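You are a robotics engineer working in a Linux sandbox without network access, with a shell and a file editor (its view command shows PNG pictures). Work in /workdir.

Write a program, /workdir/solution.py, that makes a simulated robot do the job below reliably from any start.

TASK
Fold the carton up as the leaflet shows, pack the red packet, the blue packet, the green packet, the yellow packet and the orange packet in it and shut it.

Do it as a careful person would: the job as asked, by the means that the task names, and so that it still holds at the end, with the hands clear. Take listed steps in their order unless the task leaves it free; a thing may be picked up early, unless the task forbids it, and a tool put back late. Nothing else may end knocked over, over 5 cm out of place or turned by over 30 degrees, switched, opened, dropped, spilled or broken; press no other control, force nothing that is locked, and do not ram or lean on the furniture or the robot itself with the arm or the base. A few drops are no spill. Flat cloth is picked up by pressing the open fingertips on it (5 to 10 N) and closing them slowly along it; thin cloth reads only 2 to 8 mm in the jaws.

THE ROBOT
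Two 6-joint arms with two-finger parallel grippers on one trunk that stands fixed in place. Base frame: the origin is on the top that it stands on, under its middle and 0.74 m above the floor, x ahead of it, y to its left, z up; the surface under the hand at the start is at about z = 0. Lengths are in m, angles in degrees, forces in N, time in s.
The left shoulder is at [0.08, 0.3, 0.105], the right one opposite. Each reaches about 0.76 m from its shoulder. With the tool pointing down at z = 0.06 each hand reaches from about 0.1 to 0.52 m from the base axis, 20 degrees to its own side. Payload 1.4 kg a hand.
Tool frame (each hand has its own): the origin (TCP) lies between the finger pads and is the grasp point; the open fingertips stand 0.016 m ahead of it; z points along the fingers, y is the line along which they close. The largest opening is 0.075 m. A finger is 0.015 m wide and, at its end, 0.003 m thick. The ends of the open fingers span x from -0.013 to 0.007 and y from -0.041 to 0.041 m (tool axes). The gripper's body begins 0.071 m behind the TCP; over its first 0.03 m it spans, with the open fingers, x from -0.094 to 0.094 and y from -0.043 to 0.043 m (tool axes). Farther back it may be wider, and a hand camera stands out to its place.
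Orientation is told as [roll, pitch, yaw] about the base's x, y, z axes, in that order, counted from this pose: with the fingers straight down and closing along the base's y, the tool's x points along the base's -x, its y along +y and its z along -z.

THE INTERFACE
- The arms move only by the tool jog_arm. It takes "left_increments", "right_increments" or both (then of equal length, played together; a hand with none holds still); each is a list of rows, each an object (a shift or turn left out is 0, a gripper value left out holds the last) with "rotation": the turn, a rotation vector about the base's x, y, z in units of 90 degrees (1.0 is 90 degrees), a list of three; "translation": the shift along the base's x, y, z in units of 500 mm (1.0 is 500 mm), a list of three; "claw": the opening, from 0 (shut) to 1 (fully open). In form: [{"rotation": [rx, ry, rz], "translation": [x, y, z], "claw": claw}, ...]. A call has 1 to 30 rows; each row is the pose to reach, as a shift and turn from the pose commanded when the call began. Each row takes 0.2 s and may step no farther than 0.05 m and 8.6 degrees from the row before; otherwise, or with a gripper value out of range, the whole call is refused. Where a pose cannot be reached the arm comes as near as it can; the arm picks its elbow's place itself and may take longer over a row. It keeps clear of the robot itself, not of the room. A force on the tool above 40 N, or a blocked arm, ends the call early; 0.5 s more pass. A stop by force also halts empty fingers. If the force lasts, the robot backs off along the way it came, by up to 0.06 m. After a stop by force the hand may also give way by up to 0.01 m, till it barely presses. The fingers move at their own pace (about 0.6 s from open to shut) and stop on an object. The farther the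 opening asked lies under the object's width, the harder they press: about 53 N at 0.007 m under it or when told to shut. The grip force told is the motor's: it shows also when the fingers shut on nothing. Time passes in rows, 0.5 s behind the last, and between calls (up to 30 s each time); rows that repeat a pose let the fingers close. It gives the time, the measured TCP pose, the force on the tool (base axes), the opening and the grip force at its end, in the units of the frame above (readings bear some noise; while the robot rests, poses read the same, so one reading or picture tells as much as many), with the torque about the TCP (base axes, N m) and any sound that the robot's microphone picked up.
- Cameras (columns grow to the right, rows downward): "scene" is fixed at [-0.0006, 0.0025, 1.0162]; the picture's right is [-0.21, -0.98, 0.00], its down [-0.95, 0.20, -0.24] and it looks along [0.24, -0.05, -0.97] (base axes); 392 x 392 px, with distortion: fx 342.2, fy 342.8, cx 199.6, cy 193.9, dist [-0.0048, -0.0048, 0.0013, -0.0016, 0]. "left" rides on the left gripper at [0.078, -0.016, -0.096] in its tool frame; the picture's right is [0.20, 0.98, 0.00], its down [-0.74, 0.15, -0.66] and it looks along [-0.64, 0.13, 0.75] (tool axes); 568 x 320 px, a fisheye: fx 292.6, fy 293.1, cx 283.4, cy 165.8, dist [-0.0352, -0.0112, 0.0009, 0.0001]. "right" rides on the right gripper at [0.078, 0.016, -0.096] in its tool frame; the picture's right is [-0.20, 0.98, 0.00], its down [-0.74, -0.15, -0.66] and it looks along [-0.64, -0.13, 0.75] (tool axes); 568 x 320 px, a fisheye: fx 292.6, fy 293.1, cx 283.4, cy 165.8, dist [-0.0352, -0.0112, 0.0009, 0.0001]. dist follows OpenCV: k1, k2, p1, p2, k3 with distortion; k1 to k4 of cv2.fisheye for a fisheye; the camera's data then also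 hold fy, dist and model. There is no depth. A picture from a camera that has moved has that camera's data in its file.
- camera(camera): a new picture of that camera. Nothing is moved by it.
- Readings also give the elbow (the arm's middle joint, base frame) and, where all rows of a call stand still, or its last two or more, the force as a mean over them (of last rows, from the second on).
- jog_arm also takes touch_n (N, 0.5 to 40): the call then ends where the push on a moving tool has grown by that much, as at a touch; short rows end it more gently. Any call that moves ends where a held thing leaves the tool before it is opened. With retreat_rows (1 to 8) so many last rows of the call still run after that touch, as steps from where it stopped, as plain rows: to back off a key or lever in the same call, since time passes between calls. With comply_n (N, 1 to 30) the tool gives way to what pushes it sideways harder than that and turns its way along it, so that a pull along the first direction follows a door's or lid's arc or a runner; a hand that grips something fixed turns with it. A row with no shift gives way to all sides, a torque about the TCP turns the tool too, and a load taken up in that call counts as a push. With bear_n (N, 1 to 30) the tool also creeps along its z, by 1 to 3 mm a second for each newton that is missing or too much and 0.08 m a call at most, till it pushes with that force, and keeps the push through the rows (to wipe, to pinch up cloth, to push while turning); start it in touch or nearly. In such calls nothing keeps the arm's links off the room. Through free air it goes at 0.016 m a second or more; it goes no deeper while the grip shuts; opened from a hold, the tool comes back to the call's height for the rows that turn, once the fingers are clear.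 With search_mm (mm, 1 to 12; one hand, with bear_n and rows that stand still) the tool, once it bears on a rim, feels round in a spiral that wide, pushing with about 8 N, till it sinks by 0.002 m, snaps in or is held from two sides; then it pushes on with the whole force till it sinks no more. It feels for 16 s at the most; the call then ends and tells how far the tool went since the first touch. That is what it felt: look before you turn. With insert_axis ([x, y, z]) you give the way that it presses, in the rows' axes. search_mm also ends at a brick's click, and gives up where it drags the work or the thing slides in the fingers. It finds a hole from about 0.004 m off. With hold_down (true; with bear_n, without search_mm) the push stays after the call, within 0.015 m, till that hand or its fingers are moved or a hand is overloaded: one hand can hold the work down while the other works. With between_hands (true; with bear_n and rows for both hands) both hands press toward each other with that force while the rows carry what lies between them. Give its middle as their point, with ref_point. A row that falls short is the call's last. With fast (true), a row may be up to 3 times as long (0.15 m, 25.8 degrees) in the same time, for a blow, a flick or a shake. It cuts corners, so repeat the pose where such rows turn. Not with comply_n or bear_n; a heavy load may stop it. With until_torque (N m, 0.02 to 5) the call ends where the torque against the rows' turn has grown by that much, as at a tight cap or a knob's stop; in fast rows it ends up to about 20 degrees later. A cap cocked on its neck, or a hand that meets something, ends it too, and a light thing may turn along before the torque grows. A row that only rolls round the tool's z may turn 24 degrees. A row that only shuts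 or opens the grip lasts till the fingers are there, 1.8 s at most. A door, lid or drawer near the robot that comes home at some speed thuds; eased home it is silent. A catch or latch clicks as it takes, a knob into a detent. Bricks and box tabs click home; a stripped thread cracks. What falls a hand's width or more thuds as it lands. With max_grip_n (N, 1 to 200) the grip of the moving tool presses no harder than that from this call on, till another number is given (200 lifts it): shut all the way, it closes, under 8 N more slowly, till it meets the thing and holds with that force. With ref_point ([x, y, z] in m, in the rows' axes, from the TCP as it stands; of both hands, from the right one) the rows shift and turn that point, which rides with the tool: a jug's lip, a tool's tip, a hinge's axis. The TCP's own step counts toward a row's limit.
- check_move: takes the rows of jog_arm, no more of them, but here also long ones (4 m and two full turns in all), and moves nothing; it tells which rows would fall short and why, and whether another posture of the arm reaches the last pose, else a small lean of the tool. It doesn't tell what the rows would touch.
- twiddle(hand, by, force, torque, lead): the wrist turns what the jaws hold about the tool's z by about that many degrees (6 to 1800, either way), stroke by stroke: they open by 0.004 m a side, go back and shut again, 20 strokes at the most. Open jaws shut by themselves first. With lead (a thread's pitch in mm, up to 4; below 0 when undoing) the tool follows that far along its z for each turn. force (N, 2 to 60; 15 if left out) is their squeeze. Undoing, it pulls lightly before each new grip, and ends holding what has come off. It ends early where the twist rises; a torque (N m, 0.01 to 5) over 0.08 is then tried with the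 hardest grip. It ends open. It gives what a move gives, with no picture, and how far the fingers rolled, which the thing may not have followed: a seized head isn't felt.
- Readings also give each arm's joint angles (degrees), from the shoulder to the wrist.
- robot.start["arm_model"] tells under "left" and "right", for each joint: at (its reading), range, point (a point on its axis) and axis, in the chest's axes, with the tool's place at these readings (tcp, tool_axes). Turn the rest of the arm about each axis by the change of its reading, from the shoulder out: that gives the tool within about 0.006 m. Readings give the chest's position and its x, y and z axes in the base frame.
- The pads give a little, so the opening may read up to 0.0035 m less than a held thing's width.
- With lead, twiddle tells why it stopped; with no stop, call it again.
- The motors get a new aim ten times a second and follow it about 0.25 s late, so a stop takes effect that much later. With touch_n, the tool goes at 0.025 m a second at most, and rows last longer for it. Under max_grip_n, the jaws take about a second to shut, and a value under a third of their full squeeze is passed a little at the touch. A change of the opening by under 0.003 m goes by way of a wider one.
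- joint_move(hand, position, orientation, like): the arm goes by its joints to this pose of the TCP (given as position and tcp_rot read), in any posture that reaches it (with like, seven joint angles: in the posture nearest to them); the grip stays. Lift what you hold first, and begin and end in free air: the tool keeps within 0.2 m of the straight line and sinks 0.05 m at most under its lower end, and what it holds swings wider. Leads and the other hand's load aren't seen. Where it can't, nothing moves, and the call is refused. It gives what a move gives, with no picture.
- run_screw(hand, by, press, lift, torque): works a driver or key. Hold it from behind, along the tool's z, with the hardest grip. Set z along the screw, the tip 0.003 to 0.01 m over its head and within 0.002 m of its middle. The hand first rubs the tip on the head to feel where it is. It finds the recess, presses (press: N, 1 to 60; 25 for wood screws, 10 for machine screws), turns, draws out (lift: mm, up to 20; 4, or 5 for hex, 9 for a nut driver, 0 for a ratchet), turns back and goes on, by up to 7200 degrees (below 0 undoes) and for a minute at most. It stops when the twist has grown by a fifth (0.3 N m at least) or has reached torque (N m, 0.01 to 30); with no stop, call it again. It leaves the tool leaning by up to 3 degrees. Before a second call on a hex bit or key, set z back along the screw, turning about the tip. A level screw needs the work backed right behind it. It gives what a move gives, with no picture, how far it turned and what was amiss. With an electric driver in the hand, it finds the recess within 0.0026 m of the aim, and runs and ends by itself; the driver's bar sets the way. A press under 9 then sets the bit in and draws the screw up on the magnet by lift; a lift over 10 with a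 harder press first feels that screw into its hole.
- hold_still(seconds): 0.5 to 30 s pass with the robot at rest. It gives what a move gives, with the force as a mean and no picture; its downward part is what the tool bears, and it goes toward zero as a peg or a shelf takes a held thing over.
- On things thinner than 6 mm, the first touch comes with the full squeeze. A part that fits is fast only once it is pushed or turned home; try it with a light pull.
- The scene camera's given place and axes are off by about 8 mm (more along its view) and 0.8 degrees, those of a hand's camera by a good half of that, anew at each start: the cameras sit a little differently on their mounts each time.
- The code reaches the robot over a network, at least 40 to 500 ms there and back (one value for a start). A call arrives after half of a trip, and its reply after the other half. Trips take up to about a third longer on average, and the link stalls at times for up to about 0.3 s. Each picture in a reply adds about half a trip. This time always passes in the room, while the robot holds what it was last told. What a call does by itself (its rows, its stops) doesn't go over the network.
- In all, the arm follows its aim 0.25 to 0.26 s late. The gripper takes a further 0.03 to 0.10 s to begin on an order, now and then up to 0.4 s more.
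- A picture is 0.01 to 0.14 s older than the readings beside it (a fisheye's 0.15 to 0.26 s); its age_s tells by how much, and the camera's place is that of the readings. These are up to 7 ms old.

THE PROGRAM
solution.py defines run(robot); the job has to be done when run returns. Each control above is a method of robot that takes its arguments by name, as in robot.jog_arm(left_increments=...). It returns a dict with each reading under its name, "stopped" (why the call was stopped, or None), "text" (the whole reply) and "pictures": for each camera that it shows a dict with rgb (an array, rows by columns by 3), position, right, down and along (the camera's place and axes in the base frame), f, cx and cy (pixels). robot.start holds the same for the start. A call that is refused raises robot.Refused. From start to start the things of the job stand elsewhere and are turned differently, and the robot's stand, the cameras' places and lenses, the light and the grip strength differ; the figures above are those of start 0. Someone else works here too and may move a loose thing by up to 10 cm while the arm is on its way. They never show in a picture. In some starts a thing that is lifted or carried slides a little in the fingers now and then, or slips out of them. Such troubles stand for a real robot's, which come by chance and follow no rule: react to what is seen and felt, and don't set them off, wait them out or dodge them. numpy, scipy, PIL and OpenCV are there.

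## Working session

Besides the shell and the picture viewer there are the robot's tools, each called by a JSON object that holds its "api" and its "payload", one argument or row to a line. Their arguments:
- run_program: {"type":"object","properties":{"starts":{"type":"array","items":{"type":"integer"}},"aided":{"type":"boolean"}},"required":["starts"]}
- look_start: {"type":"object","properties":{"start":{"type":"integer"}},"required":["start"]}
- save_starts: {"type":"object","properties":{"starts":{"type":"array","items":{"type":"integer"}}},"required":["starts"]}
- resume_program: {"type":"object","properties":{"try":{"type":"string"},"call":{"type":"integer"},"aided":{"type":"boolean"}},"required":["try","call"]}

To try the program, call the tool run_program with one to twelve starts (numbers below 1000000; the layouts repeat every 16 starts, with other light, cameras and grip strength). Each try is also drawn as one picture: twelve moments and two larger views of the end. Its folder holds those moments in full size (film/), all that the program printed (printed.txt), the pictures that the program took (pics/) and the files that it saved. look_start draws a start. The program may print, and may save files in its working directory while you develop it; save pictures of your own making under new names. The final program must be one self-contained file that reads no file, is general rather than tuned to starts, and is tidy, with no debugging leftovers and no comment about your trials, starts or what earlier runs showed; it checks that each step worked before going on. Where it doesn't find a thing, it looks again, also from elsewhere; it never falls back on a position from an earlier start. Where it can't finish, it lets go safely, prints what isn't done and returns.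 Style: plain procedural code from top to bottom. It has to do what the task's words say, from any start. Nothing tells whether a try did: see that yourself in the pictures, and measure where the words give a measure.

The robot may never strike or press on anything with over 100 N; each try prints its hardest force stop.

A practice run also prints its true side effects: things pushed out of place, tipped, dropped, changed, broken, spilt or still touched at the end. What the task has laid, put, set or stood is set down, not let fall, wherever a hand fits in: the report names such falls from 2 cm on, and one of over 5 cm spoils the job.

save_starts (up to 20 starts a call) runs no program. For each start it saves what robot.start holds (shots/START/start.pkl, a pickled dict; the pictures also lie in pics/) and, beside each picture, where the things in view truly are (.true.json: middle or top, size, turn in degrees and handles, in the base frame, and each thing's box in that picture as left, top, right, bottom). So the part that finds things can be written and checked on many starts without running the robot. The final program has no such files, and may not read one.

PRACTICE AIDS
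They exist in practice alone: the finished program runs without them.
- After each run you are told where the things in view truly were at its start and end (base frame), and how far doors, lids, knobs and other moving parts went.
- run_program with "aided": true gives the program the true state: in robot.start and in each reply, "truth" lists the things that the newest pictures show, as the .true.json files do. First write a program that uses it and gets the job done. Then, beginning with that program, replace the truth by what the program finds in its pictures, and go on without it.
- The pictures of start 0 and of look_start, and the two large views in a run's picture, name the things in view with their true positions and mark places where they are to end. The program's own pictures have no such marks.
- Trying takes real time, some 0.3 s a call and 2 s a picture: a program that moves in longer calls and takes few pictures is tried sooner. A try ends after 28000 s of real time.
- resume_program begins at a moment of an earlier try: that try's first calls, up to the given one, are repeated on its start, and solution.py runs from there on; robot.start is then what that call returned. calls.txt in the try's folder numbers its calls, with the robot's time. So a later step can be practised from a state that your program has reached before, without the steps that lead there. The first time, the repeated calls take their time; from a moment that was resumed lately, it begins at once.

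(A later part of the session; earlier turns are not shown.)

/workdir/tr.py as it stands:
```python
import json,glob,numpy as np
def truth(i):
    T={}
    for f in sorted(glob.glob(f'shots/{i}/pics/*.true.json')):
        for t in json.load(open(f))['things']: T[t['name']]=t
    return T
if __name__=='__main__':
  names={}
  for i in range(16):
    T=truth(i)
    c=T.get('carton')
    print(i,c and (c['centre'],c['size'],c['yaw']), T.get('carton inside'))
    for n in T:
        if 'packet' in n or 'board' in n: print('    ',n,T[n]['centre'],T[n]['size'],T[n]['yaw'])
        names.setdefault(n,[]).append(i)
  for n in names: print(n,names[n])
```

```bash
cd /workdir; cat > tr2.py <<'E'
from tr import *
import pickle
acc={}
for i in range(16):
    T=truth(i); c=T['carton']; a=np.radians(c['yaw']+90); R=np.array([[np.cos(a),-np.sin(a),0],[np.sin(a),np.cos(a),0],[0,0,1]])
    o=np.array(c['centre']);o[2]=0
    for n,t in T.items():
        if n.startswith('carton'):
            for k in ('centre','pivot','top'):
                if k in t: acc.setdefault((n,k),[]).append((np.array(t[k])-o)@R)
            if 'handles' in t: acc.setdefault((n,'h'),[]).append((np.array(t['handles'][0])-o)@R)
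            if 'axis' in t: acc.setdefault((n,'axis'),[]).append(np.array(t['axis'])@R/1000)
            if 'shut_open' in t: acc.setdefault((n,'so'),[]).append(np.array(t['shut_open'])/1000)
    for n in ('carton leaflet','blue washing tub'):
        if n in T: print(i,T[n])
    d=pickle.load(open(f'shots/{i}/start.pkl','rb'))
    print(i,d['left_position'],d['right_position'],d['chest position'],d['pictures']['scene']['position'],d['pictures']['scene']['f'],d['pictures']['left']['f'],d['pictures']['right']['f'],d['pictures']['left']['rgb'].shape)
for k,v in sorted(acc.items()): print(k,len(v),np.round(np.mean(v,0)*1000,1),np.round(np.std(v,0)*1000,1))
E
python3 tr2.py; pip list 2>/dev/null
```

```text
0 [0.3986, 0.2919, 0.1154] [0.3995, -0.292, 0.1221] [0.0002, -0.0, 0.105] [-6.0000e-04  2.5000e-03  1.0162e+00] 342.2 292.6 292.6 (320, 568, 3)
1 {'name': 'carton leaflet', 'centre': [0.573, 0.071, 0.133], 'size': [0.42, 0.193, 0.265], 'yaw': -97.0, 'tilt': 0, 'foot_top_z': [0.0, 0.265], 'box': [158, 126, 286, 221]}
1 [0.399, 0.2926, 0.1152] [0.3984, -0.2922, 0.1224] [-0.0003, 0.0, 0.1049] [-0.4597 -0.5648  0.3582] 365.9 292.6 292.6 (320, 568, 3)
2 {'name': 'carton leaflet', 'centre': [0.577, -0.096, 0.133], 'size': [0.42, 0.193, 0.265], 'yaw': -92.0, 'tilt': 0, 'foot_top_z': [0.0, 0.265], 'box': [33, 113, 180, 250]}
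2 [0.4002, 0.2927, 0.1149] [0.4005, -0.2924, 0.1219] [-0.0001, -0.0, 0.1051] [-0.153   1.0429  0.5079] 524.0 292.6 292.6 (320, 568, 3)
3 [0.3992, 0.2922, 0.1149] [0.3993, -0.2931, 0.1221] [0.0001, 0.0, 0.1052] [-0.5798  1.3908  0.4575] 524.0 292.6 292.6 (320, 568, 3)
4 [0.3992, 0.2912, 0.1162] [0.3991, -0.2927, 0.1219] [-0.0, -0.0001, 0.105] [-0.8724  1.7372  0.644 ] 524.0 292.6 292.6 (320, 568, 3)
5 [0.3999, 0.2925, 0.1154] [0.4003, -0.2916, 0.1224] [-0.0, 0.0, 0.1049] [-0.1703 -0.0096  1.3461] 524.0 292.6 292.6 (320, 568, 3)
6 [0.3998, 0.2919, 0.1152] [0.3998, -0.2932, 0.1228] [0.0, -0.0001, 0.1051] [-0.4612 -0.439   0.448 ] 340.7 292.6 292.6 (320, 568, 3)
7 {'name': 'blue washing tub', 'centre': [0.4, 0.58, 0.035], 'size': [0.29, 0.26, 0.07], 'yaw': -90.0, 'tilt': 0, 'foot_top_z': [0.0, 0.07], 'box': [-1, 318, 118, 395]}
7 [0.3989, 0.2931, 0.1153] [0.2332, -0.4972, 0.1229] [0.0, 0.0, 0.1051] [0.1336 0.8015 0.3382] 422.5 292.6 292.6 (320, 568, 3)
8 {'name': 'carton leaflet', 'centre': [0.61, 0.114, 0.133], 'size': [0.42, 0.193, 0.265], 'yaw': -101.0, 'tilt': 0, 'foot_top_z': [0.0, 0.265], 'box': [186, 113, 299, 209]}
8 [0.3982, 0.2924, 0.1151] [0.3985, -0.292, 0.1225] [-0.0, 0.0002, 0.1048] [-0.4766 -0.444   0.4835] 315.7 292.6 292.6 (320, 568, 3)
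9 {'name': 'carton leaflet', 'centre': [0.616, 0.262, 0.133], 'size': [0.42, 0.193, 0.265], 'yaw': -82.0, 'tilt': 0, 'foot_top_z': [0.0, 0.265], 'box': [-1, 114, 131, 254]}
9 [0.3996, 0.2927, 0.1155] [0.3985, -0.2932, 0.1226] [-0.0, -0.0001, 0.105] [-0.3418  1.2348  0.4661] 524.0 292.6 292.6 (320, 568, 3)
10 {'name': 'carton leaflet', 'centre': [0.594, 0.134, 0.133], 'size': [0.42, 0.193, 0.265], 'yaw': -74.0, 'tilt': 0, 'foot_top_z': [0.0, 0.265], 'box': [71, 122, 196, 233]}
10 [0.3996, 0.2925, 0.1125] [0.3992, -0.2926, 0.1222] [0.0001, 0.0001, 0.105] [-1.0423  0.7655  0.7968] 524.0 292.6 292.6 (320, 568, 3)
11 {'name': 'carton leaflet', 'centre': [0.64, -0.144, 0.133], 'size': [0.42, 0.193, 0.265], 'yaw': -87.0, 'tilt': 0, 'foot_top_z': [0.0, 0.265], 'box': [18, 47, 170, 199]}
11 [0.3999, 0.2915, 0.1145] [0.401, -0.2922, 0.1218] [-0.0, -0.0001, 0.1051] [-0.1162  0.5506  0.7115] 391.5 292.6 292.6 (320, 568, 3)
12 {'name': 'carton leaflet', 'centre': [0.562, -0.045, 0.133], 'size': [0.42, 0.193, 0.265], 'yaw': -100.0, 'tilt': 0, 'foot_top_z': [0.0, 0.265], 'box': [114, 149, 186, 221]}
12 [0.4005, 0.2924, 0.1158] [0.4, -0.2922, 0.1229] [0.0001, 0.0001, 0.1049] [-0.7504  2.3859  1.1744] 524.0 292.6 292.6 (320, 568, 3)
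13 {'name': 'blue washing tub', 'centre': [0.4, 0.58, 0.035], 'size': [0.29, 0.26, 0.07], 'yaw': -90.0, 'tilt': 0, 'foot_top_z': [0.0, 0.07], 'box': [-1, 238, 57, 319]}
13 [0.3996, 0.2926, 0.1156] [0.2129, -0.5098, 0.1223] [0.0001, -0.0001, 0.1051] [-0.8348  0.981   0.785 ] 524.0 292.6 292.6 (320, 568, 3)
14 {'name': 'carton leaflet', 'centre': [0.6, 0.142, 0.133], 'size': [0.42, 0.193, 0.265], 'yaw': -80.0, 'tilt': 0, 'foot_top_z': [0.0, 0.265], 'box': [-1, 117, 134, 265]}
14 [0.4, 0.2923, 0.1193] [0.3983, -0.2933, 0.1258] [0.0, -0.0, 0.105] [-0.2352  0.7623  0.3339] 395.2 292.6 292.6 (320, 568, 3)
15 {'name': 'blue washing tub', 'centre': [0.4, 0.58, 0.035], 'size': [0.29, 0.26, 0.07], 'yaw': -90.0, 'tilt': 0, 'foot_top_z': [0.0, 0.07], 'box': [38, 239, 121, 290]}
15 [0.3991, 0.2924, 0.1157] [0.2257, -0.5017, 0.1224] [0.0, 0.0001, 0.1049] [-1.2553  2.026   1.1481] 524.0 292.6 292.6 (320, 568, 3)
('carton', 'centre') 16 [0. 0. 2.] [0. 0. 0.]
('carton back wall', 'axis') 6 [ 0. -1.  0.] [0. 0. 0.]
('carton back wall', 'centre') 6 [89.4  0.1  2. ] [0.3 0.7 0. ]
('carton back wall', 'pivot') 6 [66.8  0.1  2. ] [0.4 0.5 0. ]
('carton back wall', 'so') 6 [90.  0.] [0. 0.]
('carton inside', 'top') 12 [1.8 0.2 3. ] [0.4 0.5 0. ]
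('carton leaflet', 'centre') 8 [396.1  66.6 133. ] [ 47.5 154.    0. ]
('carton left back ear', 'axis') 11 [ 0. -1.  0.] [0. 0. 0.]
('carton left back ear', 'centre') 11 [ 88.7 119.1   2. ] [0.7 0.9 0. ]
('carton left back ear', 'h') 11 [107.6 109.9   2. ] [0.8 0.9 0. ]
('carton left back ear', 'pivot') 11 [ 63.3 119.9   2. ] [0.8 0.5 0. ]
('carton left back ear', 'so') 11 [90.  0.] [0. 0.]
('carton left front ear', 'axis') 1 [-0.  1.  0.] [0. 0. 0.]
('carton left front ear', 'centre') 1 [-92.7 118.5   2. ] [0. 0. 0.]
('carton left front ear', 'h') 1 [-115.   109.1    2. ] [0. 0. 0.]
('carton left front ear', 'pivot') 1 [-64.5 119.8   2. ] [0. 0. 0.]
('carton left front ear', 'so') 1 [90.  0.] [0. 0.]
('carton left lid wing', 'axis') 14 [ 1. -0.  0.] [0. 0. 0.]
('carton left lid wing', 'centre') 14 [176.4 108.4   2. ] [0.7 1.1 0. ]
('carton left lid wing', 'h') 14 [186.6 120.6   2. ] [0.8 1.3 0. ]
('carton left lid wing', 'pivot') 14 [173.6  91.6   2. ] [0.7 1.2 0. ]
('carton left lid wing', 'so') 14 [90.  0.] [0. 0.]
('carton left side', 'axis') 3 [1. 0. 0.] [0. 0. 0.]
('carton left side', 'centre') 3 [-1.000e-01  1.193e+02  2.000e+00] [1.  0.2 0. ]
('carton left side', 'pivot') 3 [-0.1 96.8  2. ] [0.5 0.1 0. ]
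('carton left side', 'so') 3 [90.  0.] [0. 0.]
('carton lid', 'axis') 14 [-0. -1.  0.] [0. 0. 0.]
('carton lid', 'centre') 14 [173.3  -0.2   2. ] [0.4 1.3 0. ]
('carton lid', 'pivot') 14 [111.7  -0.2   2. ] [0.4 0.9 0. ]
('carton lid', 'so') 14 [90.  0.] [0. 0.]
('carton lid flap', 'axis') 12 [ 0. -1.  0.] [0. 0. 0.]
('carton lid flap', 'centre') 12 [ 2.529e+02 -1.000e-01  2.000e+00] [0.4 1.8 0. ]
('carton lid flap', 'h') 12 [263.7   0.    2. ] [0.4 1.7 0. ]
('carton lid flap', 'pivot') 12 [ 2.347e+02 -1.000e-01  2.000e+00] [0.3 1.6 0. ]
('carton lid flap', 'so') 12 [90.  0.] [0. 0.]
('carton right back ear', 'axis') 14 [-0. -1.  0.] [0. 0. 0.]
('carton right back ear', 'centre') 14 [  88.7 -119.1    2. ] [0.8 0.8 0. ]
('carton right back ear', 'h') 14 [ 107.6 -114.8    2. ] [0.8 0.8 0. ]
('carton right back ear', 'pivot') 14 [  63.1 -119.8    2. ] [0.9 0.7 0. ]
('carton right back ear', 'so') 14 [90.  0.] [0. 0.]
('carton right front ear', 'axis') 2 [-0.  1.  0.] [0. 0. 0.]
('carton right front ear', 'centre') 2 [ -91.2 -119.2    2. ] [1.  0.5 0. ]
('carton right front ear', 'h') 2 [-113.9 -114.7    2. ] [0.7 0.2 0. ]
('carton right front ear', 'pivot') 2 [ -62.9 -119.8    2. ] [1. 0. 0.]
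('carton right front ear', 'so') 2 [90.  0.] [0. 0.]
('carton right lid wing', 'axis') 15 [-1.  0.  0.] [0. 0. 0.]
('carton right lid wing', 'centre') 15 [ 176.  -108.6    2. ] [0.9 1.3 0. ]
('carton right lid wing', 'h') 15 [ 186.2 -121.2    2. ] [0.8 1.3 0. ]
('carton right lid wing', 'pivot') 15 [173.3 -91.9   2. ] [0.6 1.3 0. ]
('carton right lid wing', 'so') 15 [90.  0.] [0. 0.]
('carton right side', 'axis') 7 [-1.  0.  0.] [0. 0. 0.]
('carton right side', 'centre') 7 [  -0.3 -118.9    2. ] [0.9 0.4 0. ]
('carton right side', 'pivot') 7 [  0.1 -96.5   2. ] [0.7 0.5 0. ]
('carton right side', 'so') 7 [90.  0.] [0. 0.]
```

```bash
cd /workdir; cat > solution.py <<'E'
import numpy as np, pickle, time
from scipy.spatial.transform import Rotation as Ro
R0=np.diag([-1.,1,-1])
def rot(rpy): return Ro.from_euler('xyz',rpy,degrees=True).as_matrix()@R0
cmd={}
LOG=[]
def go(robot,h,p,rpy,claw=None):
    p0,Q0=cmd[h]; p=np.array(p,float); Q=rot(rpy)
    rv=Ro.from_matrix(Q@Q0.T).as_rotvec(degrees=True)
    n=int(max(np.linalg.norm(p-p0)/0.03,np.linalg.norm(rv)/7))+1
    rows=[]
    for i in list(range(1,n+1))+[n]:
        r={'translation':list((p-p0)*i/n/0.5),'rotation':list(rv*i/n/90)}
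        if claw is not None: r['claw']=claw
        rows.append(r)
    t=time.time()
    r=robot.jog_arm(**{h+'_increments':rows})
    print('real',time.time()-t,list(r['pictures']))
    cmd[h]=(p,Q)
    LOG.append(r)
    print(p,rpy,'->',r[h+'_position'],r[h+'_tcp_rot'],r[h+'_joint angles'],r[h+'_ft_force'],r['stopped'])
    return r
def run(robot):
    s=robot.start
    print([a for a in dir(robot) if not a.startswith('_')])
    for h in ('left','right'): cmd[h]=(np.array(s[h+'_position']),rot(s[h+'_tcp_rot']))
    r=go(robot,'left',[0.40,0.25,0.25],[0,-30,0])
    print(r['text']); print(r.keys())
    for y,z in [(0.13,0.33),(0.03,0.33),(-0.07,0.33),(-0.07,0.26),(0.03,0.26),(0.13,0.26),(0.1,0.18),(-0.04,0.18)]:
        go(robot,'left',[0.50+(z-0.33)*0.5,y,z],[0,-40,-5])
        t=time.time()
        r=robot.camera(camera='left')
        print(time.time()-t)
        LOG.append(r)
    print(r['text']); print(r.keys())
    go(robot,'left',[0.33,0.0,0.2],[0,0,-29])
    LOG.append(robot.camera(camera='left'))
    go(robot,'left',[0.24,-0.05,0.2],[0,20,-50])
    LOG.append(robot.camera(camera='left'))
    go(robot,'left',[0.15,-0.03,0.1],[0,10,-80])
    LOG.append(robot.camera(camera='left'))
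    LOG.append(robot.camera(camera='scene'))
    print(robot.check_move(left_increments=[{'translation':[0,0,0.6]},{'translation':[-0.3,0,0]}]))
    pickle.dump(LOG,open('log.pkl','wb'))
E
```

```text
(no output)
```

{"api": "run_program", "payload": {
  "starts": [0],
  "aided": true
}}

```text
start 0: the program ran to its end; ended at 27 s after 25 calls; force stops 0; side effects: none; picture: runs/002_start0/film.png
truly, at the start (base frame, m): carton middle [0.17, -0.045, 0.002], turned -119.0 degrees; red packet middle [0.272, 0.208, 0.019], turned 167.0 degrees; carton inside top [0.172, -0.046, 0.003], turned -119.0 degrees; blue packet middle [0.343, 0.248, 0.018], turned 167.0 degrees; green packet middle [0.297, 0.315, 0.019], turned 167.0 degrees; yellow packet middle [0.265, -0.42, 0.018], turned 93.0 degrees; orange packet middle [0.343, -0.375, 0.018], turned 93.0 degrees; left order board middle [0.314, 0.255, 0.005], turned 77.0 degrees; carton lid flap middle [0.391, -0.169, 0.002], turned to 0.0 degrees (shut 90.0, open 0.0); right order board middle [0.304, -0.398, 0.005], turned 3.0 degrees; carton right lid wing middle [0.271, -0.226, 0.002], turned to 0.0 degrees (shut 90.0, open 0.0); carton lid middle [0.322, -0.13, 0.002], turned to -0.0 degrees (shut 90.0, open 0.0); carton right back ear middle [0.19, -0.192, 0.002], turned to 0.0 degrees (shut 90.0, open 0.0); carton back wall middle [0.248, -0.089, 0.002], turned to -0.0 degrees (shut 90.0, open 0.0); carton left lid wing middle [0.377, -0.036, 0.002], turned to 0.0 degrees (shut 90.0, open 0.0); orange t-shirt middle [0.411, 0.579, 0.035], its own corners (two of the hem, then the upper outer ends) [[0.383, 0.545, 0.006], [0.394, 0.603, 0.005], [0.379, 0.665, 0.005], [0.448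, 0.531, 0.005]], the middle of its top edge [0.427, 0.635, 0.026], 20% lying open
truly, at the end (base frame, m): carton middle [0.17, -0.045, 0.002], turned -119.0 degrees; red packet middle [0.272, 0.208, 0.019], turned 167.0 degrees; carton inside top [0.172, -0.046, 0.003], turned -119.0 degrees; blue packet middle [0.343, 0.248, 0.018], turned 167.0 degrees; green packet middle [0.297, 0.315, 0.019], turned 167.0 degrees; yellow packet middle [0.265, -0.42, 0.018], turned 93.0 degrees; orange packet middle [0.343, -0.375, 0.018], turned 93.0 degrees; left order board middle [0.314, 0.255, 0.005], turned 77.0 degrees; carton left front ear middle [0.148, 0.103, 0.002], turned to -0.0 degrees (shut 90.0, open 0.0); carton lid flap middle [0.391, -0.169, 0.002], turned to 0.0 degrees (shut 90.0, open 0.0); right order board middle [0.304, -0.398, 0.005], turned 3.0 degrees; carton right lid wing middle [0.271, -0.226, 0.002], turned to 0.0 degrees (shut 90.0, open 0.0); carton left side middle [0.228, 0.059, 0.002], turned to 0.0 degrees (shut 90.0, open 0.0); carton lid middle [0.322, -0.13, 0.002], turned to -0.0 degrees (shut 90.0, open 0.0); carton left back ear middle [0.306, 0.015, 0.002], turned to 0.0 degrees (shut 90.0, open 0.0); carton right back ear middle [0.19, -0.192, 0.002], turned to 0.0 degrees (shut 90.0, open 0.0)
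truly, parts that move: carton lid flap turns from 90 (shut) to 0 (open) degrees: 0 at the start, 0 to 0 on the way, 0 at the end; carton right lid wing turns from 90 (shut) to 0 (open) degrees: 0 at the start, 0 to 0 on the way, 0 at the end; carton lid turns from 90 (shut) to 0 (open) degrees: -0 at the start, -0 to -0 on the way, -0 at the end; carton right back ear turns from 90 (shut) to 0 (open) degrees: 0 at the start, 0 to 0 on the way, 0 at the end; carton back wall turns from 90 (shut) to 0 (open) degrees: -0 at the start, -0 to -0 on the way, -0 at the end; carton left lid wing turns from 90 (shut) to 0 (open) degrees: 0 at the start, 0 to 0 on the way, 0 at the end; carton right side turns from 90 (shut) to 0 (open) degrees: 0 at the start, 0 to 0 on the way, 0 at the end; carton left back ear turns from 90 (shut) to 0 (open) degrees: 0 at the start, 0 to 0 on the way, 0 at the end
7, 0.02], 'yaw': 167.0, 'tilt': 0, 'foot_top_z': [0.009, 0.029]}, {'name': 'carton inside', 'top': [0.172, -0.046, 0.003], 'size': [0.166, 0.096], 'yaw': -119.0}, {'name': 'blue packet', 'centre': [0.343, 0.248, 0.018], 'size': [0.078, 0.026, 0.018], 'yaw': 167.0, 'tilt': 0, 'foot_top_z': [0.009, 0.027]}, {'name': 'green packet', 'centre': [0.297, 0.315, 0.019], 'size': [0.086, 0.028, 0.02], 'yaw': 167.0, 'tilt': 0, 'foot_top_z': [0.009, 0.029]}, {'name': 'yellow packet', 'centre': [0.265, -0.42, 0.018], 'size': [0.07, 0.024, 0.018], 'yaw': 93.0, 'tilt': 0, 'foot_top_z': [0.009, 0.027]}, {'name': 'orange packet', 'centre': [0.343, -0.375, 0.018], 'size': [0.074, 0.024, 0.017], 'yaw': 93.0, 'tilt': 0, 'foot_top_z': [0.009, 0.026]}, {'name': 'left order board', 'centre': [0.314, 0.255, 0.005], 'size': [0.17, 0.22, 0.009], 'yaw': 77.0, 'tilt': 0, 'foot_top_z': [0.0, 0.009]}, {'name':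 'carton left front ear', 'centre': [0.148, 0.103, 0.002], 'handles': [[0.124, 0.106, 0.002]], 'moves': 'turns', 'axis': [0.49, 0.87, 0.0], 'pivot': [0.173, 0.09, 0.002], 'now': -0.0, 'shut_open': [90.0, 0.0]}, {'name': 'carton lid flap', 'centre': [0.391, -0.169, 0.002], 'handles': [[0.4, -0.174, 0.002]], 'moves': 'turns', 'axis': [-0.49, -0.87, 0.0], 'pivot': [0.375, -0.16, 0.002], 'now': 0.0, 'shut_open': [90.0, 0.0]}, {'name': 'right order board', 'centre': [0.304, -0.398, 0.005], 'size': [0.17, 0.22, 0.009], 'yaw': 3.0, 'tilt': 0, 'foot_top_z': [0.0, 0.009]}, {'name': 'carton right lid wing', 'centre': [0.271, -0.226, 0.002], 'handles': [[0.274, -0.242, 0.002]], 'moves': 'turns', 'axis': [-0.87, 0.49, 0.0], 'pivot': [0.277, -0.21, 0.002], 'now': 0.0, 'shut_open': [90.0, 0.0]}, {'name': 'carton left side', 'centre': [0.228, 0.059, 0.002], 'moves': 'turns', 'axis': [0.87, -0.49, 0.0], 'pivot': [0.217, 0.039, 0.002], 'now': 0.0, 'shut_open': [90.0, 0.0]}, {'name': 'carton lid', 'centre': [0.322, -0.13, 0.002], 'moves': 'turns', 'axis': [-0.49, -0.87, 0.0], 'pivot': [0.268, -0.1, 0.002], 'now': -0.0, 'shut_open': [90.0, 0.0]}, {'name': 'carton left back ear', 'centre': [0.306, 0.015, 0.002], 'handles': [[0.318, -0.002, 0.002]], 'moves': 'turns', 'axis': [-0.49, -0.87, 0.0], 'pivot': [0.284, 0.028, 0.002], 'now': 0.0, 'shut_open': [90.0, 0.0]}, {'name': 'carton right back ear', 'centre': [0.19, -0.192, 0.002], 'handles': [[0.208, -0.198, 0.002]], 'moves': 'turns', 'axis': [-0.49, -0.87, 0.0], 'pivot': [0.167, -0.181, 0.002], 'now': 0.0, 'shut_open': [90.0, 0.0]}], 'pictures': {}}
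```

```bash
cd /workdir; ls runs runs/002_start0 runs/002_start0/*/; cut -c1-600 runs/002_start0/printed.txt; cat runs/002_start0/calls.txt | cut -c1-200
```

```text
runs:
002_start0

runs/002_start0:
calls.txt
film
film.png
log.pkl
pics
printed.txt
solution.py

runs/002_start0/film/:
00_0s.png
01_5s.png
02_5s.png
03_11s.png
04_11s.png
05_18s.png
06_18s.png
07_25s.png
08_25s.png
09_26s.png
10_26s.png
11_27s.png

runs/002_start0/pics/:
000_left.json
000_left.png
000_right.json
000_right.png
000_scene.json
000_scene.png
003_left.json
003_left.png
006_left.json
006_left.png
008_left.json
008_left.png
010_left.json
010_left.png
013_left.json
013_left.png
015_left.json
015_left.png
017_left.json
017_left.png
020_left.json
020_left.png
022_left.json
022_left.png
024_left.json
024_left.png
027_left.json
027_left.png
028_scene.json
028_scene.png
['Refused', 'start']
real 2.731001138687134 []
[0.4  0.25 0.25] [0, -30, 0] -> [0.3959, 0.2506, 0.2379] [-0.3, -26.8, -0.5] [9.1, 4.6, 0.0, 74.7, 74.1, 93.6, 7.7] [-0.3, 1.7, -1.4] None
clock: 1.9
left_position: [0.3959, 0.2506, 0.2379]
left_tcp_rot: [-0.3, -26.8, -0.5]
left_ft_force: [-0.3, 1.7, -1.4]
left_torque: [-0.05, 0.08, -0.04]
left_gripper_width: 0.075
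left_gripper_force: 0.1
left_joint angles: [9.1, 4.6, 0.0, 74.7, 74.1, 93.6, 7.7]
left_elbow: [0.1011, 0.2931, 0.3681]
right_position: [0.3996, -0.2917, 0.1221]
right_tcp_rot: [1.2, 0.5, -0.5]
right_ft_force: [1.3, 0.3, -0.6]
right_torque: [0.0, -0.04, 0.01]
right_gripper_width: 0.075
right_gripper_force: 0.1
right_joint angles: [0.7, 25.6, 0.0, 73.9, 81.0, 88.8, 1.1]
right_elbow: [0.1939, -0.2982, 0.343]
left joints allow a turn about the tool's z of: [130.0, -110.0]
chest position: [0.0002, -0.0, 0.105]
chest axes: [[1.0, 0.0, 0.0], [0.0, 1.0, 0.0], [0.0, 0.0, 1.0]]
dict_keys(['stopped', 'text', 'clock', 'left_position', 'left_tcp_rot', 'left_ft_force', 'left_torque', 'left_gripper_width', 'left_gripper_force', 'left_joint angles', 'left_elbow', 'right_position', 'right_tcp_rot', 'right_ft_force', 'right_torque', 'right_gripper_width', 'right_gripper_force', 'right_joint angles', 'right_elbow', "left joints allow a turn about the tool's z of", 'chest position', 'chest axes', 'truth', 'pictures'])
real 2.8560264110565186 []
[0.5  0.13 0.33] [0, -40, -5] -> [0.4676, 0.1714, 0.3102] [-1.8, -38.8, -3.1] [19.5, 28.3, 0.0, 27.2, 86.5, 98.4, 12.8] [0.0, 1.2, 1.4] None
2.6150760650634766
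real 2.2758474349975586 []
[0.5  0.03 0.33] [0, -40, -5] -> [0.463, 0.156, 0.3079] [-1.4, -38.5, -3.7] [22.1, 29.1, 0.0, 26.3, 87.2, 100.0, 14.5] [-0.2, 1.1, -0.5] None
2.838042974472046
real 1.6823456287384033 []
[ 0.5  -0.07  0.33] [0, -40, -5] -> [0.4635, 0.14, 0.3026] [-1.5, -38.3, -3.7] [24.3, 30.6, 0.0, 25.2, 87.3, 101.2, 16.4] [-4.1, 2.7, -4.6] None
1.9545936584472656
real 2.7249183654785156 []
[ 0.465 -0.07   0.26 ] [0, -40, -5] -> [0.4298, 0.1433, 0.2208] [0.2, -35.1, -4.1] [26.2, 10.0, 0.0, 75.4, 61.5, 102.7, 18.4] [4.5, -2.1, 4.2] None
2.157308578491211
real 2.778041362762451 []
[0.465 0.03  0.26 ] [0, -40, -5] -> [0.4293, 0.2408, 0.2249] [0.4, -36.1, -2.5] [10.6, 1.8, 0.0, 84.4, 58.0, 95.1, 6.5] [3.4, -1.9, 3.9] None
2.681194305419922
real 2.817211866378784 []
[0.465 0.13  0.26 ] [0, -40, -5] -> [0.4274, 0.3456, 0.2241] [-0.2, -36.4, -2.1] [-9.0, 0.8, 0.0, 85.6, 57.7, 83.2, -9.0] [2.9, -0.6, 2.9] None
2.049733877182007
real 2.8162238597869873 []
[0.425 0.1   0.18 ] [0, -40, -5] -> [0.3854, 0.3118, 0.1441] [-1.2, -36.0, -3.4] [-4.1, -11.2, 0.0, 114.8, 40.7, 84.4, -6.1] [4.5, 1.9, 1.4] None
2.00831937789917
real 3.0575435161590576 []
[ 0.425 -0.04   0.18 ] [0, -40, -5] -> [0.3815, 0.1716, 0.1453] [-0.9, -37.1, -4.0] [25.3, -6.8, 0.0, 111.1, 40.3, 101.8, 17.2] [-2.7, 2.4, -2.1] None
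2.691160202026367
taken
dict_keys(['stopped', 'text', 'taken', 'truth', 'pictures'])
real 3.782841920852661 []
[0.33 0.   0.2 ] [0, 0, -29] -> [0.2927, 0.2122, 0.1687] [1.8, 1.3, -27.1] [22.7, 6.2, 0.0, 88.4, 86.6, 91.8, -4.4] [-3.6, 1.1, -3.3] None
real 1.7074894905090332 []
[ 0.24 -0.05  0.2 ] [0, 20, -50] -> [0.2919, 0.2122, 0.1689] [1.7, 1.6, -27.4] [22.8, 6.2, 0.0, 88.4, 86.8, 91.9, -4.6] [-2.2, 1.5, -2.4] None
real 2.86207914352417 []
[ 0.15 -0.03  0.1 ] [0, 10, -80] -> [0.2025, 0.2334, 0.0729] [-2.8, -5.4, -56.0] [27.4, -19.5, 0.0, 131.8, 64.3, 85.0, -28.7] [3.0, -0.4, 1.6] None
{'stopped': None, 'text': 'left hand would fall short: row 1, 2 (row 1: joint 4 at its end (1 is at the shoulder); short by 0.189 m and 0.0 degrees; no clear posture reaches the last pose from here)', 'left hand would fall short': 'row 1, 2 (row 1: joint 4 at its end (1 is at the shoulder); short by 0.189 m and 0.0 degrees; no clear posture reaches the last pose from here)', 'truth': [{'name': 'carton', 'centre': [0.17, -0.045, 0.002], 'size': [0.193, 0.133, 0.003], 'yaw': -119.0, 'tilt': 0, 'foot_top_z': [0.0, 0.003]}, {'name': 'red packet', 'centre': [0.272, 0.208, 0.019], 'size': [0.082, 0.
1 1.9 s jog_arm
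2 3.8 s jog_arm
3 4.1 s camera
4 5.3 s jog_arm
5 5.6 s camera
6 6.8 s jog_arm
7 7.2 s camera
8 8.9 s jog_arm
9 9.2 s camera
10 11.2 s jog_arm
11 11.5 s camera
12 13.4 s jog_arm
13 13.7 s camera
14 15.8 s jog_arm
15 16.1 s camera
16 18.3 s jog_arm
17 18.6 s camera
18 21.2 s jog_arm
19 21.5 s camera
20 22.7 s jog_arm
21 23.0 s camera
22 25.1 s jog_arm
23 25.5 s camera
24 25.9 s camera
25 26.4 s check_move
```

View /workdir/runs/002_start0/film.png

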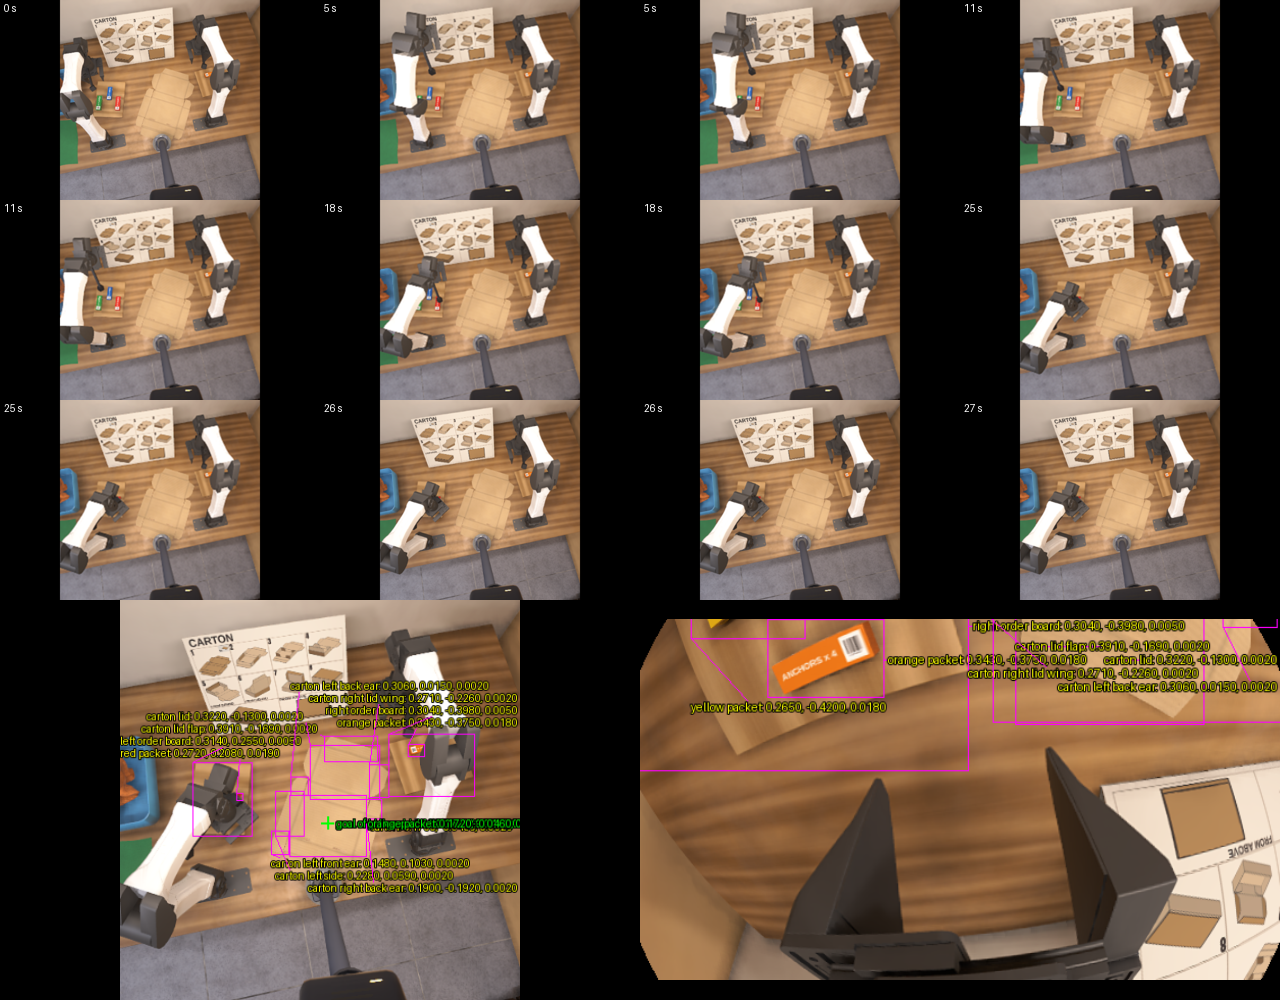

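```bash
cd /workdir; cat > mont.py <<'E'
import sys,cv2,numpy as np,glob
def mont(files,out,cols=2,scale=1.0,flip=False):
    ims=[]
    for f in files:
        im=cv2.imread(f) if isinstance(f,str) else f
        if flip and im.shape[1]==568: im=im[::-1,::-1].copy()
        im=cv2.resize(im,None,fx=scale,fy=scale,interpolation=cv2.INTER_CUBIC if scale>1 else cv2.INTER_AREA)
        if isinstance(f,str): cv2.putText(im,f.split('/')[-1][:-4],(4,14),0,0.5,(0,255,255),1)
        ims.append(im)
    H=max(i.shape[0] for i in ims);W=max(i.shape[1] for i in ims)
    ims=[np.pad(i,((0,H-i.shape[0]),(0,W-i.shape[1]),(0,0))) for i in ims]
    while len(ims)%cols: ims.append(ims[0]*0)
    cv2.imwrite(out,np.vstack([np.hstack(ims[i:i+cols]) for i in range(0,len(ims),cols)]))
if __name__=='__main__':
    mont(sys.argv[4:],'v/m.png',int(sys.argv[1]),float(sys.argv[2]),int(sys.argv[3]))
E
python3 mont.py 2 1.4 1 runs/002_start0/pics/0{10,13,22,24}_left.png
python3 -c "
import pickle
L=pickle.load(open('runs/002_start0/log.pkl','rb'))
for r in L:
    print([l for l in r['text'].split('\n') if not l.startswith(('left_','right_','chest','clock'))])
"
```

```text
["left joints allow a turn about the tool's z of: [130.0, -110.0]"]
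['left hand out of reach, approached as far as the arm can: row 5 (row 5: joint 4 at its end (1 is at the shoulder); short by 0.033 m and 2.0 degrees)', "left joints allow a turn about the tool's z of: [130.0, -100.0]"]
['taken']
['left hand out of reach, approached as far as the arm can: row 1 (row 1: joint 4 at its end (1 is at the shoulder); short by 0.009 m and 0.0 degrees)', "left joints allow a turn about the tool's z of: [140.0, -100.0]"]
['taken']
['left hand out of reach, approached as far as the arm can: row 1 (row 1: joint 4 at its end (1 is at the shoulder); short by 0.01 m and 0.0 degrees)', "left joints allow a turn about the tool's z of: [140.0, -100.0]"]
['taken']
["left joints allow a turn about the tool's z of: [140.0, -100.0]"]
['taken']
["left joints allow a turn about the tool's z of: [130.0, -110.0]"]
['taken']
["left joints allow a turn about the tool's z of: [110.0, -130.0]"]
['taken']
["left joints allow a turn about the tool's z of: [120.0, -130.0]"]
['taken']
["left joints allow a turn about the tool's z of: [140.0, -100.0]"]
['taken']
["left joints allow a turn about the tool's z of: [110.0, -120.0]"]
['taken']
['left hand out of reach, approached as far as the arm can: row 1 (row 1: joint 4 at its end (1 is at the shoulder); short by 0.02 m and 6.0 degrees)', "left joints allow a turn about the tool's z of: [110.0, -120.0]"]
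['taken']
["left joints allow a turn about the tool's z of: [90.0, -150.0]"]
['taken']
['taken']
```

View /workdir/v/m.png

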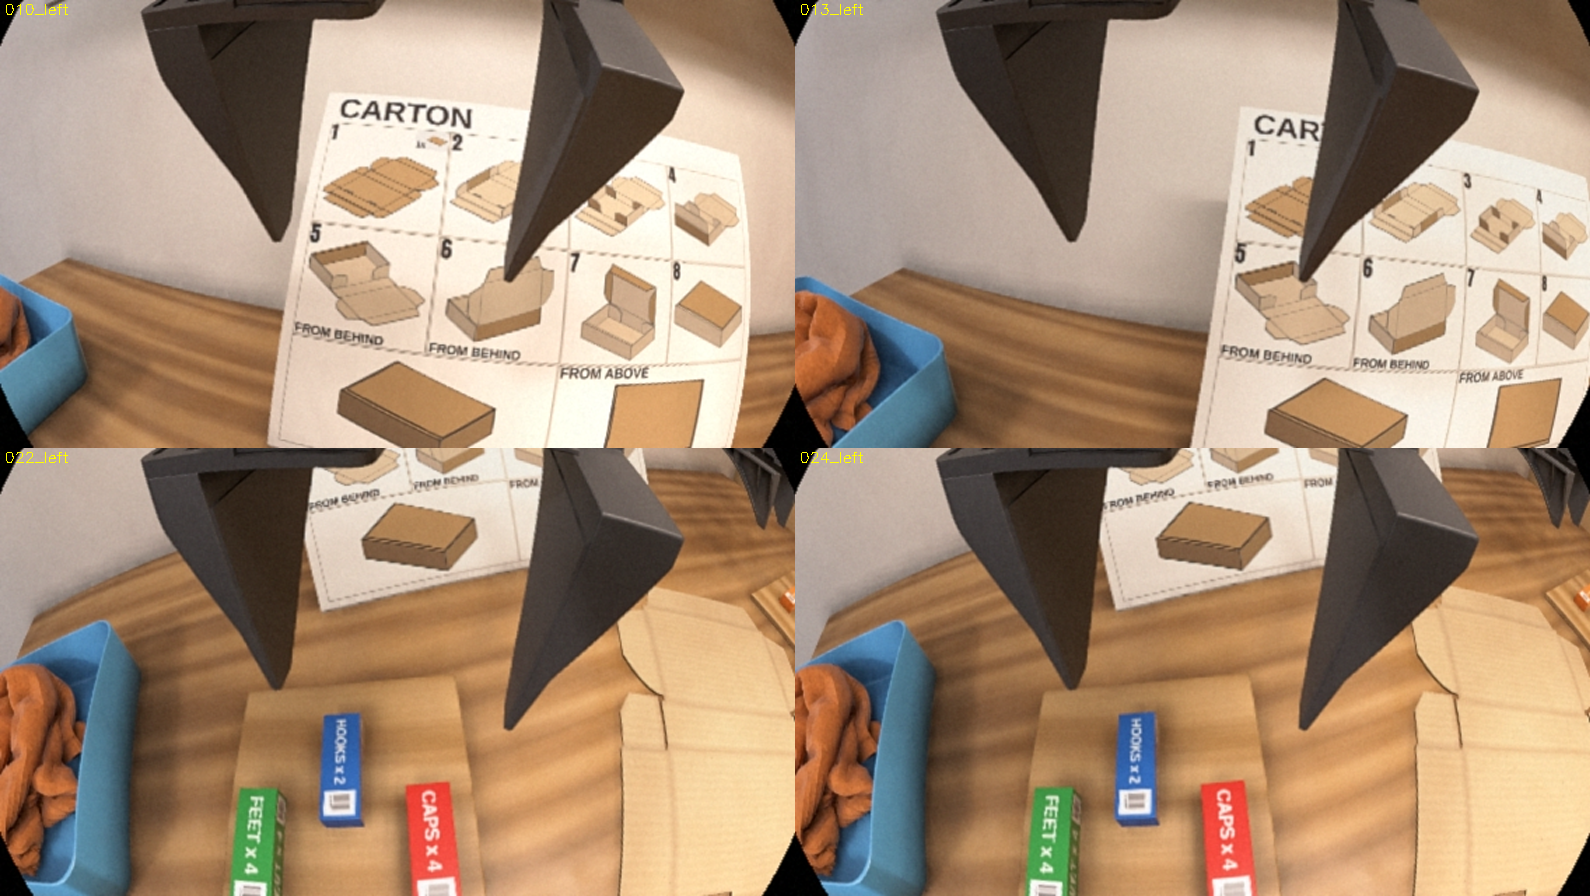

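```bash
cd /workdir; python3 -c "
import importlib
for m in ['mujoco','numba','torch','matplotlib','sklearn','skimage']:
    try: importlib.import_module(m); print(m,'ok')
    except Exception as e: print(m,'no')
"; which gcc g++ cc; cat > kin0.py <<'E'
import pickle,numpy as np
from scipy.spatial.transform import Rotation as Ro
np.set_printoptions(precision=4,suppress=True,linewidth=170)
def zero(m,q):
    P=np.array(m['point']);A=np.array(m['axis']);t=np.array(m['tcp']);R=np.array(m['tool_axes']).T
    for j in (0,1,3,4,5,6):
        Q=Ro.from_rotvec(A[j]/np.linalg.norm(A[j])*np.radians(q[j]-m['at'][j])).as_matrix()
        for k in range(j+1,7):
            P[k]=P[j]+Q@(P[k]-P[j]);A[k]=Q@A[k]
        t=P[j]+Q@(t-P[j]);R=Q@R
    return P,A,t,R
for i in (0,1,7):
  d=pickle.load(open(f'shots/{i}/start.pkl','rb'))
  for h in ('left','right'):
    P,A,t,R=zero(d['arm_model'][h],[0,0,0,90,0,90,0])
    print(h,P.ravel(),'\n',A.ravel(),'\n',t,R.ravel())
d=pickle.load(open(f'shots/0/start.pkl','rb'))
for r in pickle.load(open('runs/002_start0/log.pkl','rb')):
    if 'clock' in r:
        P,A,t,R=zero(d['arm_model']['left'],r['left_joint angles'])
        print(t+[0,0,.105]-r['left_position'],Ro.from_matrix(R@np.diag([-1,1,-1])).as_euler('xyz',degrees=True)-r['left_tcp_rot'],r['chest position'], r['right_position'])
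E
python3 kin0.py
```

```text
mujoco ok
numba no
torch no
matplotlib no
sklearn no
skimage no
left [ 0.06    0.3    -0.0409  0.08    0.2999  0.      0.08    0.2999  0.      0.08    0.3     0.264   0.325   0.3     0.324   0.3989  0.3     0.3636  0.4343  0.3     0.324 ] 
 [ 0.      0.     -1.     -0.      1.      0.      0.      0.      0.     -0.      1.      0.     -0.      1.      0.      0.0001  0.      1.     -1.     -0.0001  0.    ] 
 [0.5653 0.3    0.28  ] [-0.0001 -0.0001  1.     -0.0001  1.      0.0001 -1.     -0.     -0.    ]
right [ 0.06   -0.3    -0.0409  0.08   -0.3     0.      0.08   -0.3     0.      0.08   -0.2999  0.264   0.325  -0.3     0.3241  0.3989 -0.3     0.3636  0.4343 -0.3     0.3241] 
 [ 0.      0.      1.      0.      1.      0.      0.      0.      0.      0.      1.      0.      0.      1.      0.      0.0001 -0.     -1.      1.     -0.      0.0001] 
 [ 0.5653 -0.3001  0.2802] [ 0.0001  0.0001  1.      0.0001  1.     -0.     -1.      0.      0.0001]
left [ 0.06    0.3    -0.0409  0.08    0.3     0.      0.08    0.3     0.      0.08    0.3     0.264   0.325   0.3     0.324   0.399   0.3     0.3634  0.4342  0.3     0.324 ] 
 [ 0.      0.     -1.      0.      1.      0.      0.      0.      0.      0.      1.     -0.      0.      1.     -0.     -0.      0.      1.     -1.      0.0001 -0.    ] 
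 [0.5653 0.3    0.28  ] [ 0.      0.0001  1.     -0.      1.     -0.0001 -1.      0.      0.    ]
right [ 0.06   -0.3    -0.0409  0.08   -0.3     0.      0.08   -0.3     0.      0.08   -0.3     0.264   0.325  -0.3     0.3241  0.399  -0.3     0.3636  0.4343 -0.3     0.3241] 
 [ 0.      0.      1.     -0.      1.      0.      0.      0.      0.     -0.      1.      0.     -0.      1.      0.     -0.     -0.     -1.      1.     -0.0001 -0.    ] 
 [ 0.5653 -0.3     0.2801] [ 0.      0.0001  1.      0.0001  1.     -0.0001 -1.      0.0001 -0.    ]
left [ 0.06    0.3    -0.0409  0.08    0.3     0.      0.08    0.3     0.      0.08    0.3     0.264   0.325   0.3     0.3241  0.399   0.3     0.3635  0.4343  0.3     0.324 ] 
 [ 0.      0.     -1.      0.0001  1.      0.      0.      0.      0.      0.0001  1.      0.      0.0001  1.      0.      0.0001 -0.      1.     -1.      0.0002  0.0001] 
 [0.5654 0.3    0.28  ] [-0.0001  0.0002  1.     -0.      1.     -0.0002 -1.      0.     -0.0001]
right [ 0.06   -0.3    -0.0409  0.08   -0.3     0.      0.08   -0.3     0.      0.08   -0.2999  0.264   0.325  -0.3     0.324   0.399  -0.3     0.3635  0.4343 -0.3     0.324 ] 
 [ 0.      0.      1.      0.0001  1.      0.      0.      0.      0.      0.0001  1.      0.      0.0001  1.      0.     -0.     -0.     -1.      1.     -0.0001 -0.    ] 
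 [ 0.5653 -0.3     0.28  ] [-0.0001  0.0001  1.     -0.      1.     -0.0001 -1.      0.     -0.    ]
[-0.0001  0.0002  0.0003] [ 0.0221 -0.0219  0.0238] [0.0002, -0.0, 0.105] [0.3996, -0.2917, 0.1221]
[-0.0002 -0.0001 -0.0001] [ 0.0271  0.0556 -0.0733] [0.0002, -0.0, 0.105] [0.3996, -0.2917, 0.1221]
[ 0.0001 -0.0002 -0.0001] [ 0.0451 -0.0027 -0.028 ] [0.0002, -0.0, 0.105] [0.3996, -0.2917, 0.1221]
[-0.0003 -0.      0.    ] [ 0.0031 -0.0038  0.0734] [0.0002, -0.0, 0.105] [0.3996, -0.2917, 0.1221]
[0.0001 0.0003 0.0004] [-0.0318 -0.0909  0.0409] [0.0002, -0.0, 0.105] [0.3996, -0.2917, 0.1221]
[-0.0002  0.0001 -0.0002] [-0.0148 -0.0099 -0.0709] [0.0002, -0.0, 0.105] [0.3996, -0.2917, 0.1221]
[-0.0001 -0.0005  0.0003] [-0.0136 -0.05   -0.0279] [0.0002, -0.0, 0.105] [0.3996, -0.2917, 0.1221]
[-0.     -0.0001  0.0002] [ 0.0105 -0.0594 -0.0105] [0.0002, -0.0, 0.105] [0.3995, -0.2917, 0.1221]
[-0.0002  0.     -0.    ] [ 0.0353  0.0399 -0.0261] [0.0002, -0.0, 0.105] [0.3995, -0.2918, 0.1221]
[-0.     -0.0002 -0.0002] [-0.0942  0.0368  0.0066] [0.0002, -0.0, 0.105] [0.3995, -0.2917, 0.1221]
[ 0.      0.0001 -0.0002] [ 0.0848 -0.0499  0.0065] [0.0002, -0.0, 0.105] [0.3995, -0.2917, 0.1221]
[-0.0001  0.0001  0.0002] [ 0.048   0.0214 -0.1132] [0.0002, -0.0, 0.105] [0.3995, -0.2917, 0.1221]which: no gcc in (/usr/local/sbin:/usr/local/bin:/usr/sbin:/usr/bin:/sbin:/bin)
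which: no g++ in (/usr/local/sbin:/usr/local/bin:/usr/sbin:/usr/bin:/sbin:/bin)
which: no cc in (/usr/local/sbin:/usr/local/bin:/usr/sbin:/usr/bin:/sbin:/bin)
```

```bash
cd /workdir; cat > src/dev0.py <<'E'

import pickle, time
np.set_printoptions(precision=1,suppress=True,linewidth=170)
CMD={}; LOG=[]; LAST={}
def polar(h,head,rad,z,pitch=0,lean=0,roll=0):
    a=np.radians(head)
    return frame(rz(a)@ry(np.radians(pitch))@rx(np.radians(lean))@rz(np.radians(roll))@DOWN,(0.06+rad*np.cos(a),0.3*SIDE[h]+rad*np.sin(a),z))
def blend(A,B,t):
    return frame(turn(t*turn_vector(B[:3,:3]@A[:3,:3].T))@A[:3,:3],A[:3,3]+t*(B[:3,3]-A[:3,3]))
def send(robot,paths,claw={},**kw):
    args={}
    for h,P in paths.items():
        rows=[]
        for T in P:
            assert joint_room(h,T)>0.5,(h,T,np.degrees(joints_for(h,T)))
            row={'translation':((T[:3,3]-CMD[h][:3,3])/0.5).tolist(),'rotation':(turn_vector(T[:3,:3]@CMD[h][:3,:3].T)/(np.pi/2)).tolist()}
            if h in claw: row['claw']=claw[h]
            rows.append(row)
        args[h+'_increments']=rows
    t=time.time()
    r=robot.jog_arm(**args,**kw)
    for h,P in paths.items():
        dq=joints_for(h,P[-1])-joints_for(h,CMD[h])
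        CMD[h]=P[-1]
        print(h,len(P),'real %.1f'%(time.time()-t),'dq',np.degrees(dq),'err',np.degrees(joints_for(h,tool_read(r,h))-joints_for(h,P[-1])),1000*(tool_read(r,h)-P[-1])[:3,3],r[h+'_ft_force'],r['stopped'])
    LOG.append(('move',{h:list(P) for h,P in paths.items()},r)); LAST.update(r)
    for l in r['text'].split('\n'):
        if not l.startswith(('left_','right_','chest','clock')) and 'joints allow' not in l: print('   !',l)
    return r
def go(robot,claw={},joint=True,**goals):
    for n in range(1,200):
        if joint: paths={h:[forward(h,joints_for(h,CMD[h])*(1-i/n)+joints_for(h,T)*i/n) for i in range(n+1)] for h,T in goals.items()}
        else: paths={h:[blend(CMD[h],T,i/n) for i in range(n+1)] for h,T in goals.items()}
        if all(np.linalg.norm((a-b)[:3,3])<0.04 and np.linalg.norm(turn_vector(a[:3,:3]@b[:3,:3].T))<0.14 for P in paths.values() for a,b in zip(P,P[1:])): break
    for i in range(1,n+1,29):
        r=send(robot,{h:P[i:i+29]+[P[i:i+29][-1]] for h,P in paths.items()},claw)
    return r
def snap(robot,cam):
    r=robot.camera(camera=cam)
    LOG.append(('pic',cam,r['pictures'][cam],{k:v for k,v in LAST.items() if k not in('pictures','truth')},r.get('truth')))
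    return r['pictures'][cam]
def run(robot):
    LAST.update(robot.start)
    for h in HANDS: CMD[h]=tool_read(robot.start,h)
    try: main(robot)
    finally: pickle.dump(LOG,open('log.pkl','wb'))
E
cat > src/e1.py <<'E'
def main(robot):
    send(robot,{h:[CMD[h]] for h in HANDS})
    views=[(-30,.25,.14,-5,0,0),(-55,.22,.14,-3,0,-10),(-55,.25,.22,-22,0,-20),(-40,.3,.2,-15,-15,-35),(-70,.2,.10,10,0,10),(-62,.22,.08,-20,20,20)]
    for v in views:
        go(robot,left=polar('left',*v),right=polar('right',-v[0]-10,v[1]-.04,v[2],v[3],-v[4],-v[5]))
        snap(robot,'left');snap(robot,'right')
    r=robot.hold_still(seconds=2)
    for h in HANDS: print('still',np.degrees(joints_for(h,tool_read(r,h))-joints_for(h,CMD[h])))
    for h in HANDS:
        T=polar(h,-40*SIDE[h],.22,.13,-5)
        r=robot.joint_move(hand=h,position=T[:3,3].tolist(),orientation=Rotation.from_matrix(T[:3,:3]@DOWN).as_euler('xyz',degrees=True).tolist())
        print(r['text'])
        print('dq',np.degrees(joints_for(h,T)-joints_for(h,CMD[h])),'err',np.degrees(joints_for(h,tool_read(r,h))-joints_for(h,T)))
        CMD[h]=T
    go(robot,right=polar('right',0,.25,.13,-5))
    for v in [(-72,.27,.05,0,0,-15),(-72,.35,.05,0,0,-15),(-55,.33,.04,0,0,-20),(-50,.42,.04,-5,0,-20),(-62,.44,.05,-5,0,-20)]:
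        go(robot,left=polar('left',*v)); snap(robot,'left')
    go(robot,left=polar('left',-55,.25,.13,-5))
    go(robot,left=polar('left',-55,.27,.07,-55),right=polar('right',55,.27,.06,0,0,0))
    for roll,c in [(0,1),(-60,1),(-105,1),(25,1),(70,1),(70,0),(25,0),(-20,0),(-105,0)]:
        go(robot,right=polar('right',55,.27,.06,0,0,roll),claw={'right':c}); snap(robot,'left')
    snap(robot,'right')
E
cat src/kin.py src/dev0.py src/e1.py > solution.py
```

```text
(no output)
```

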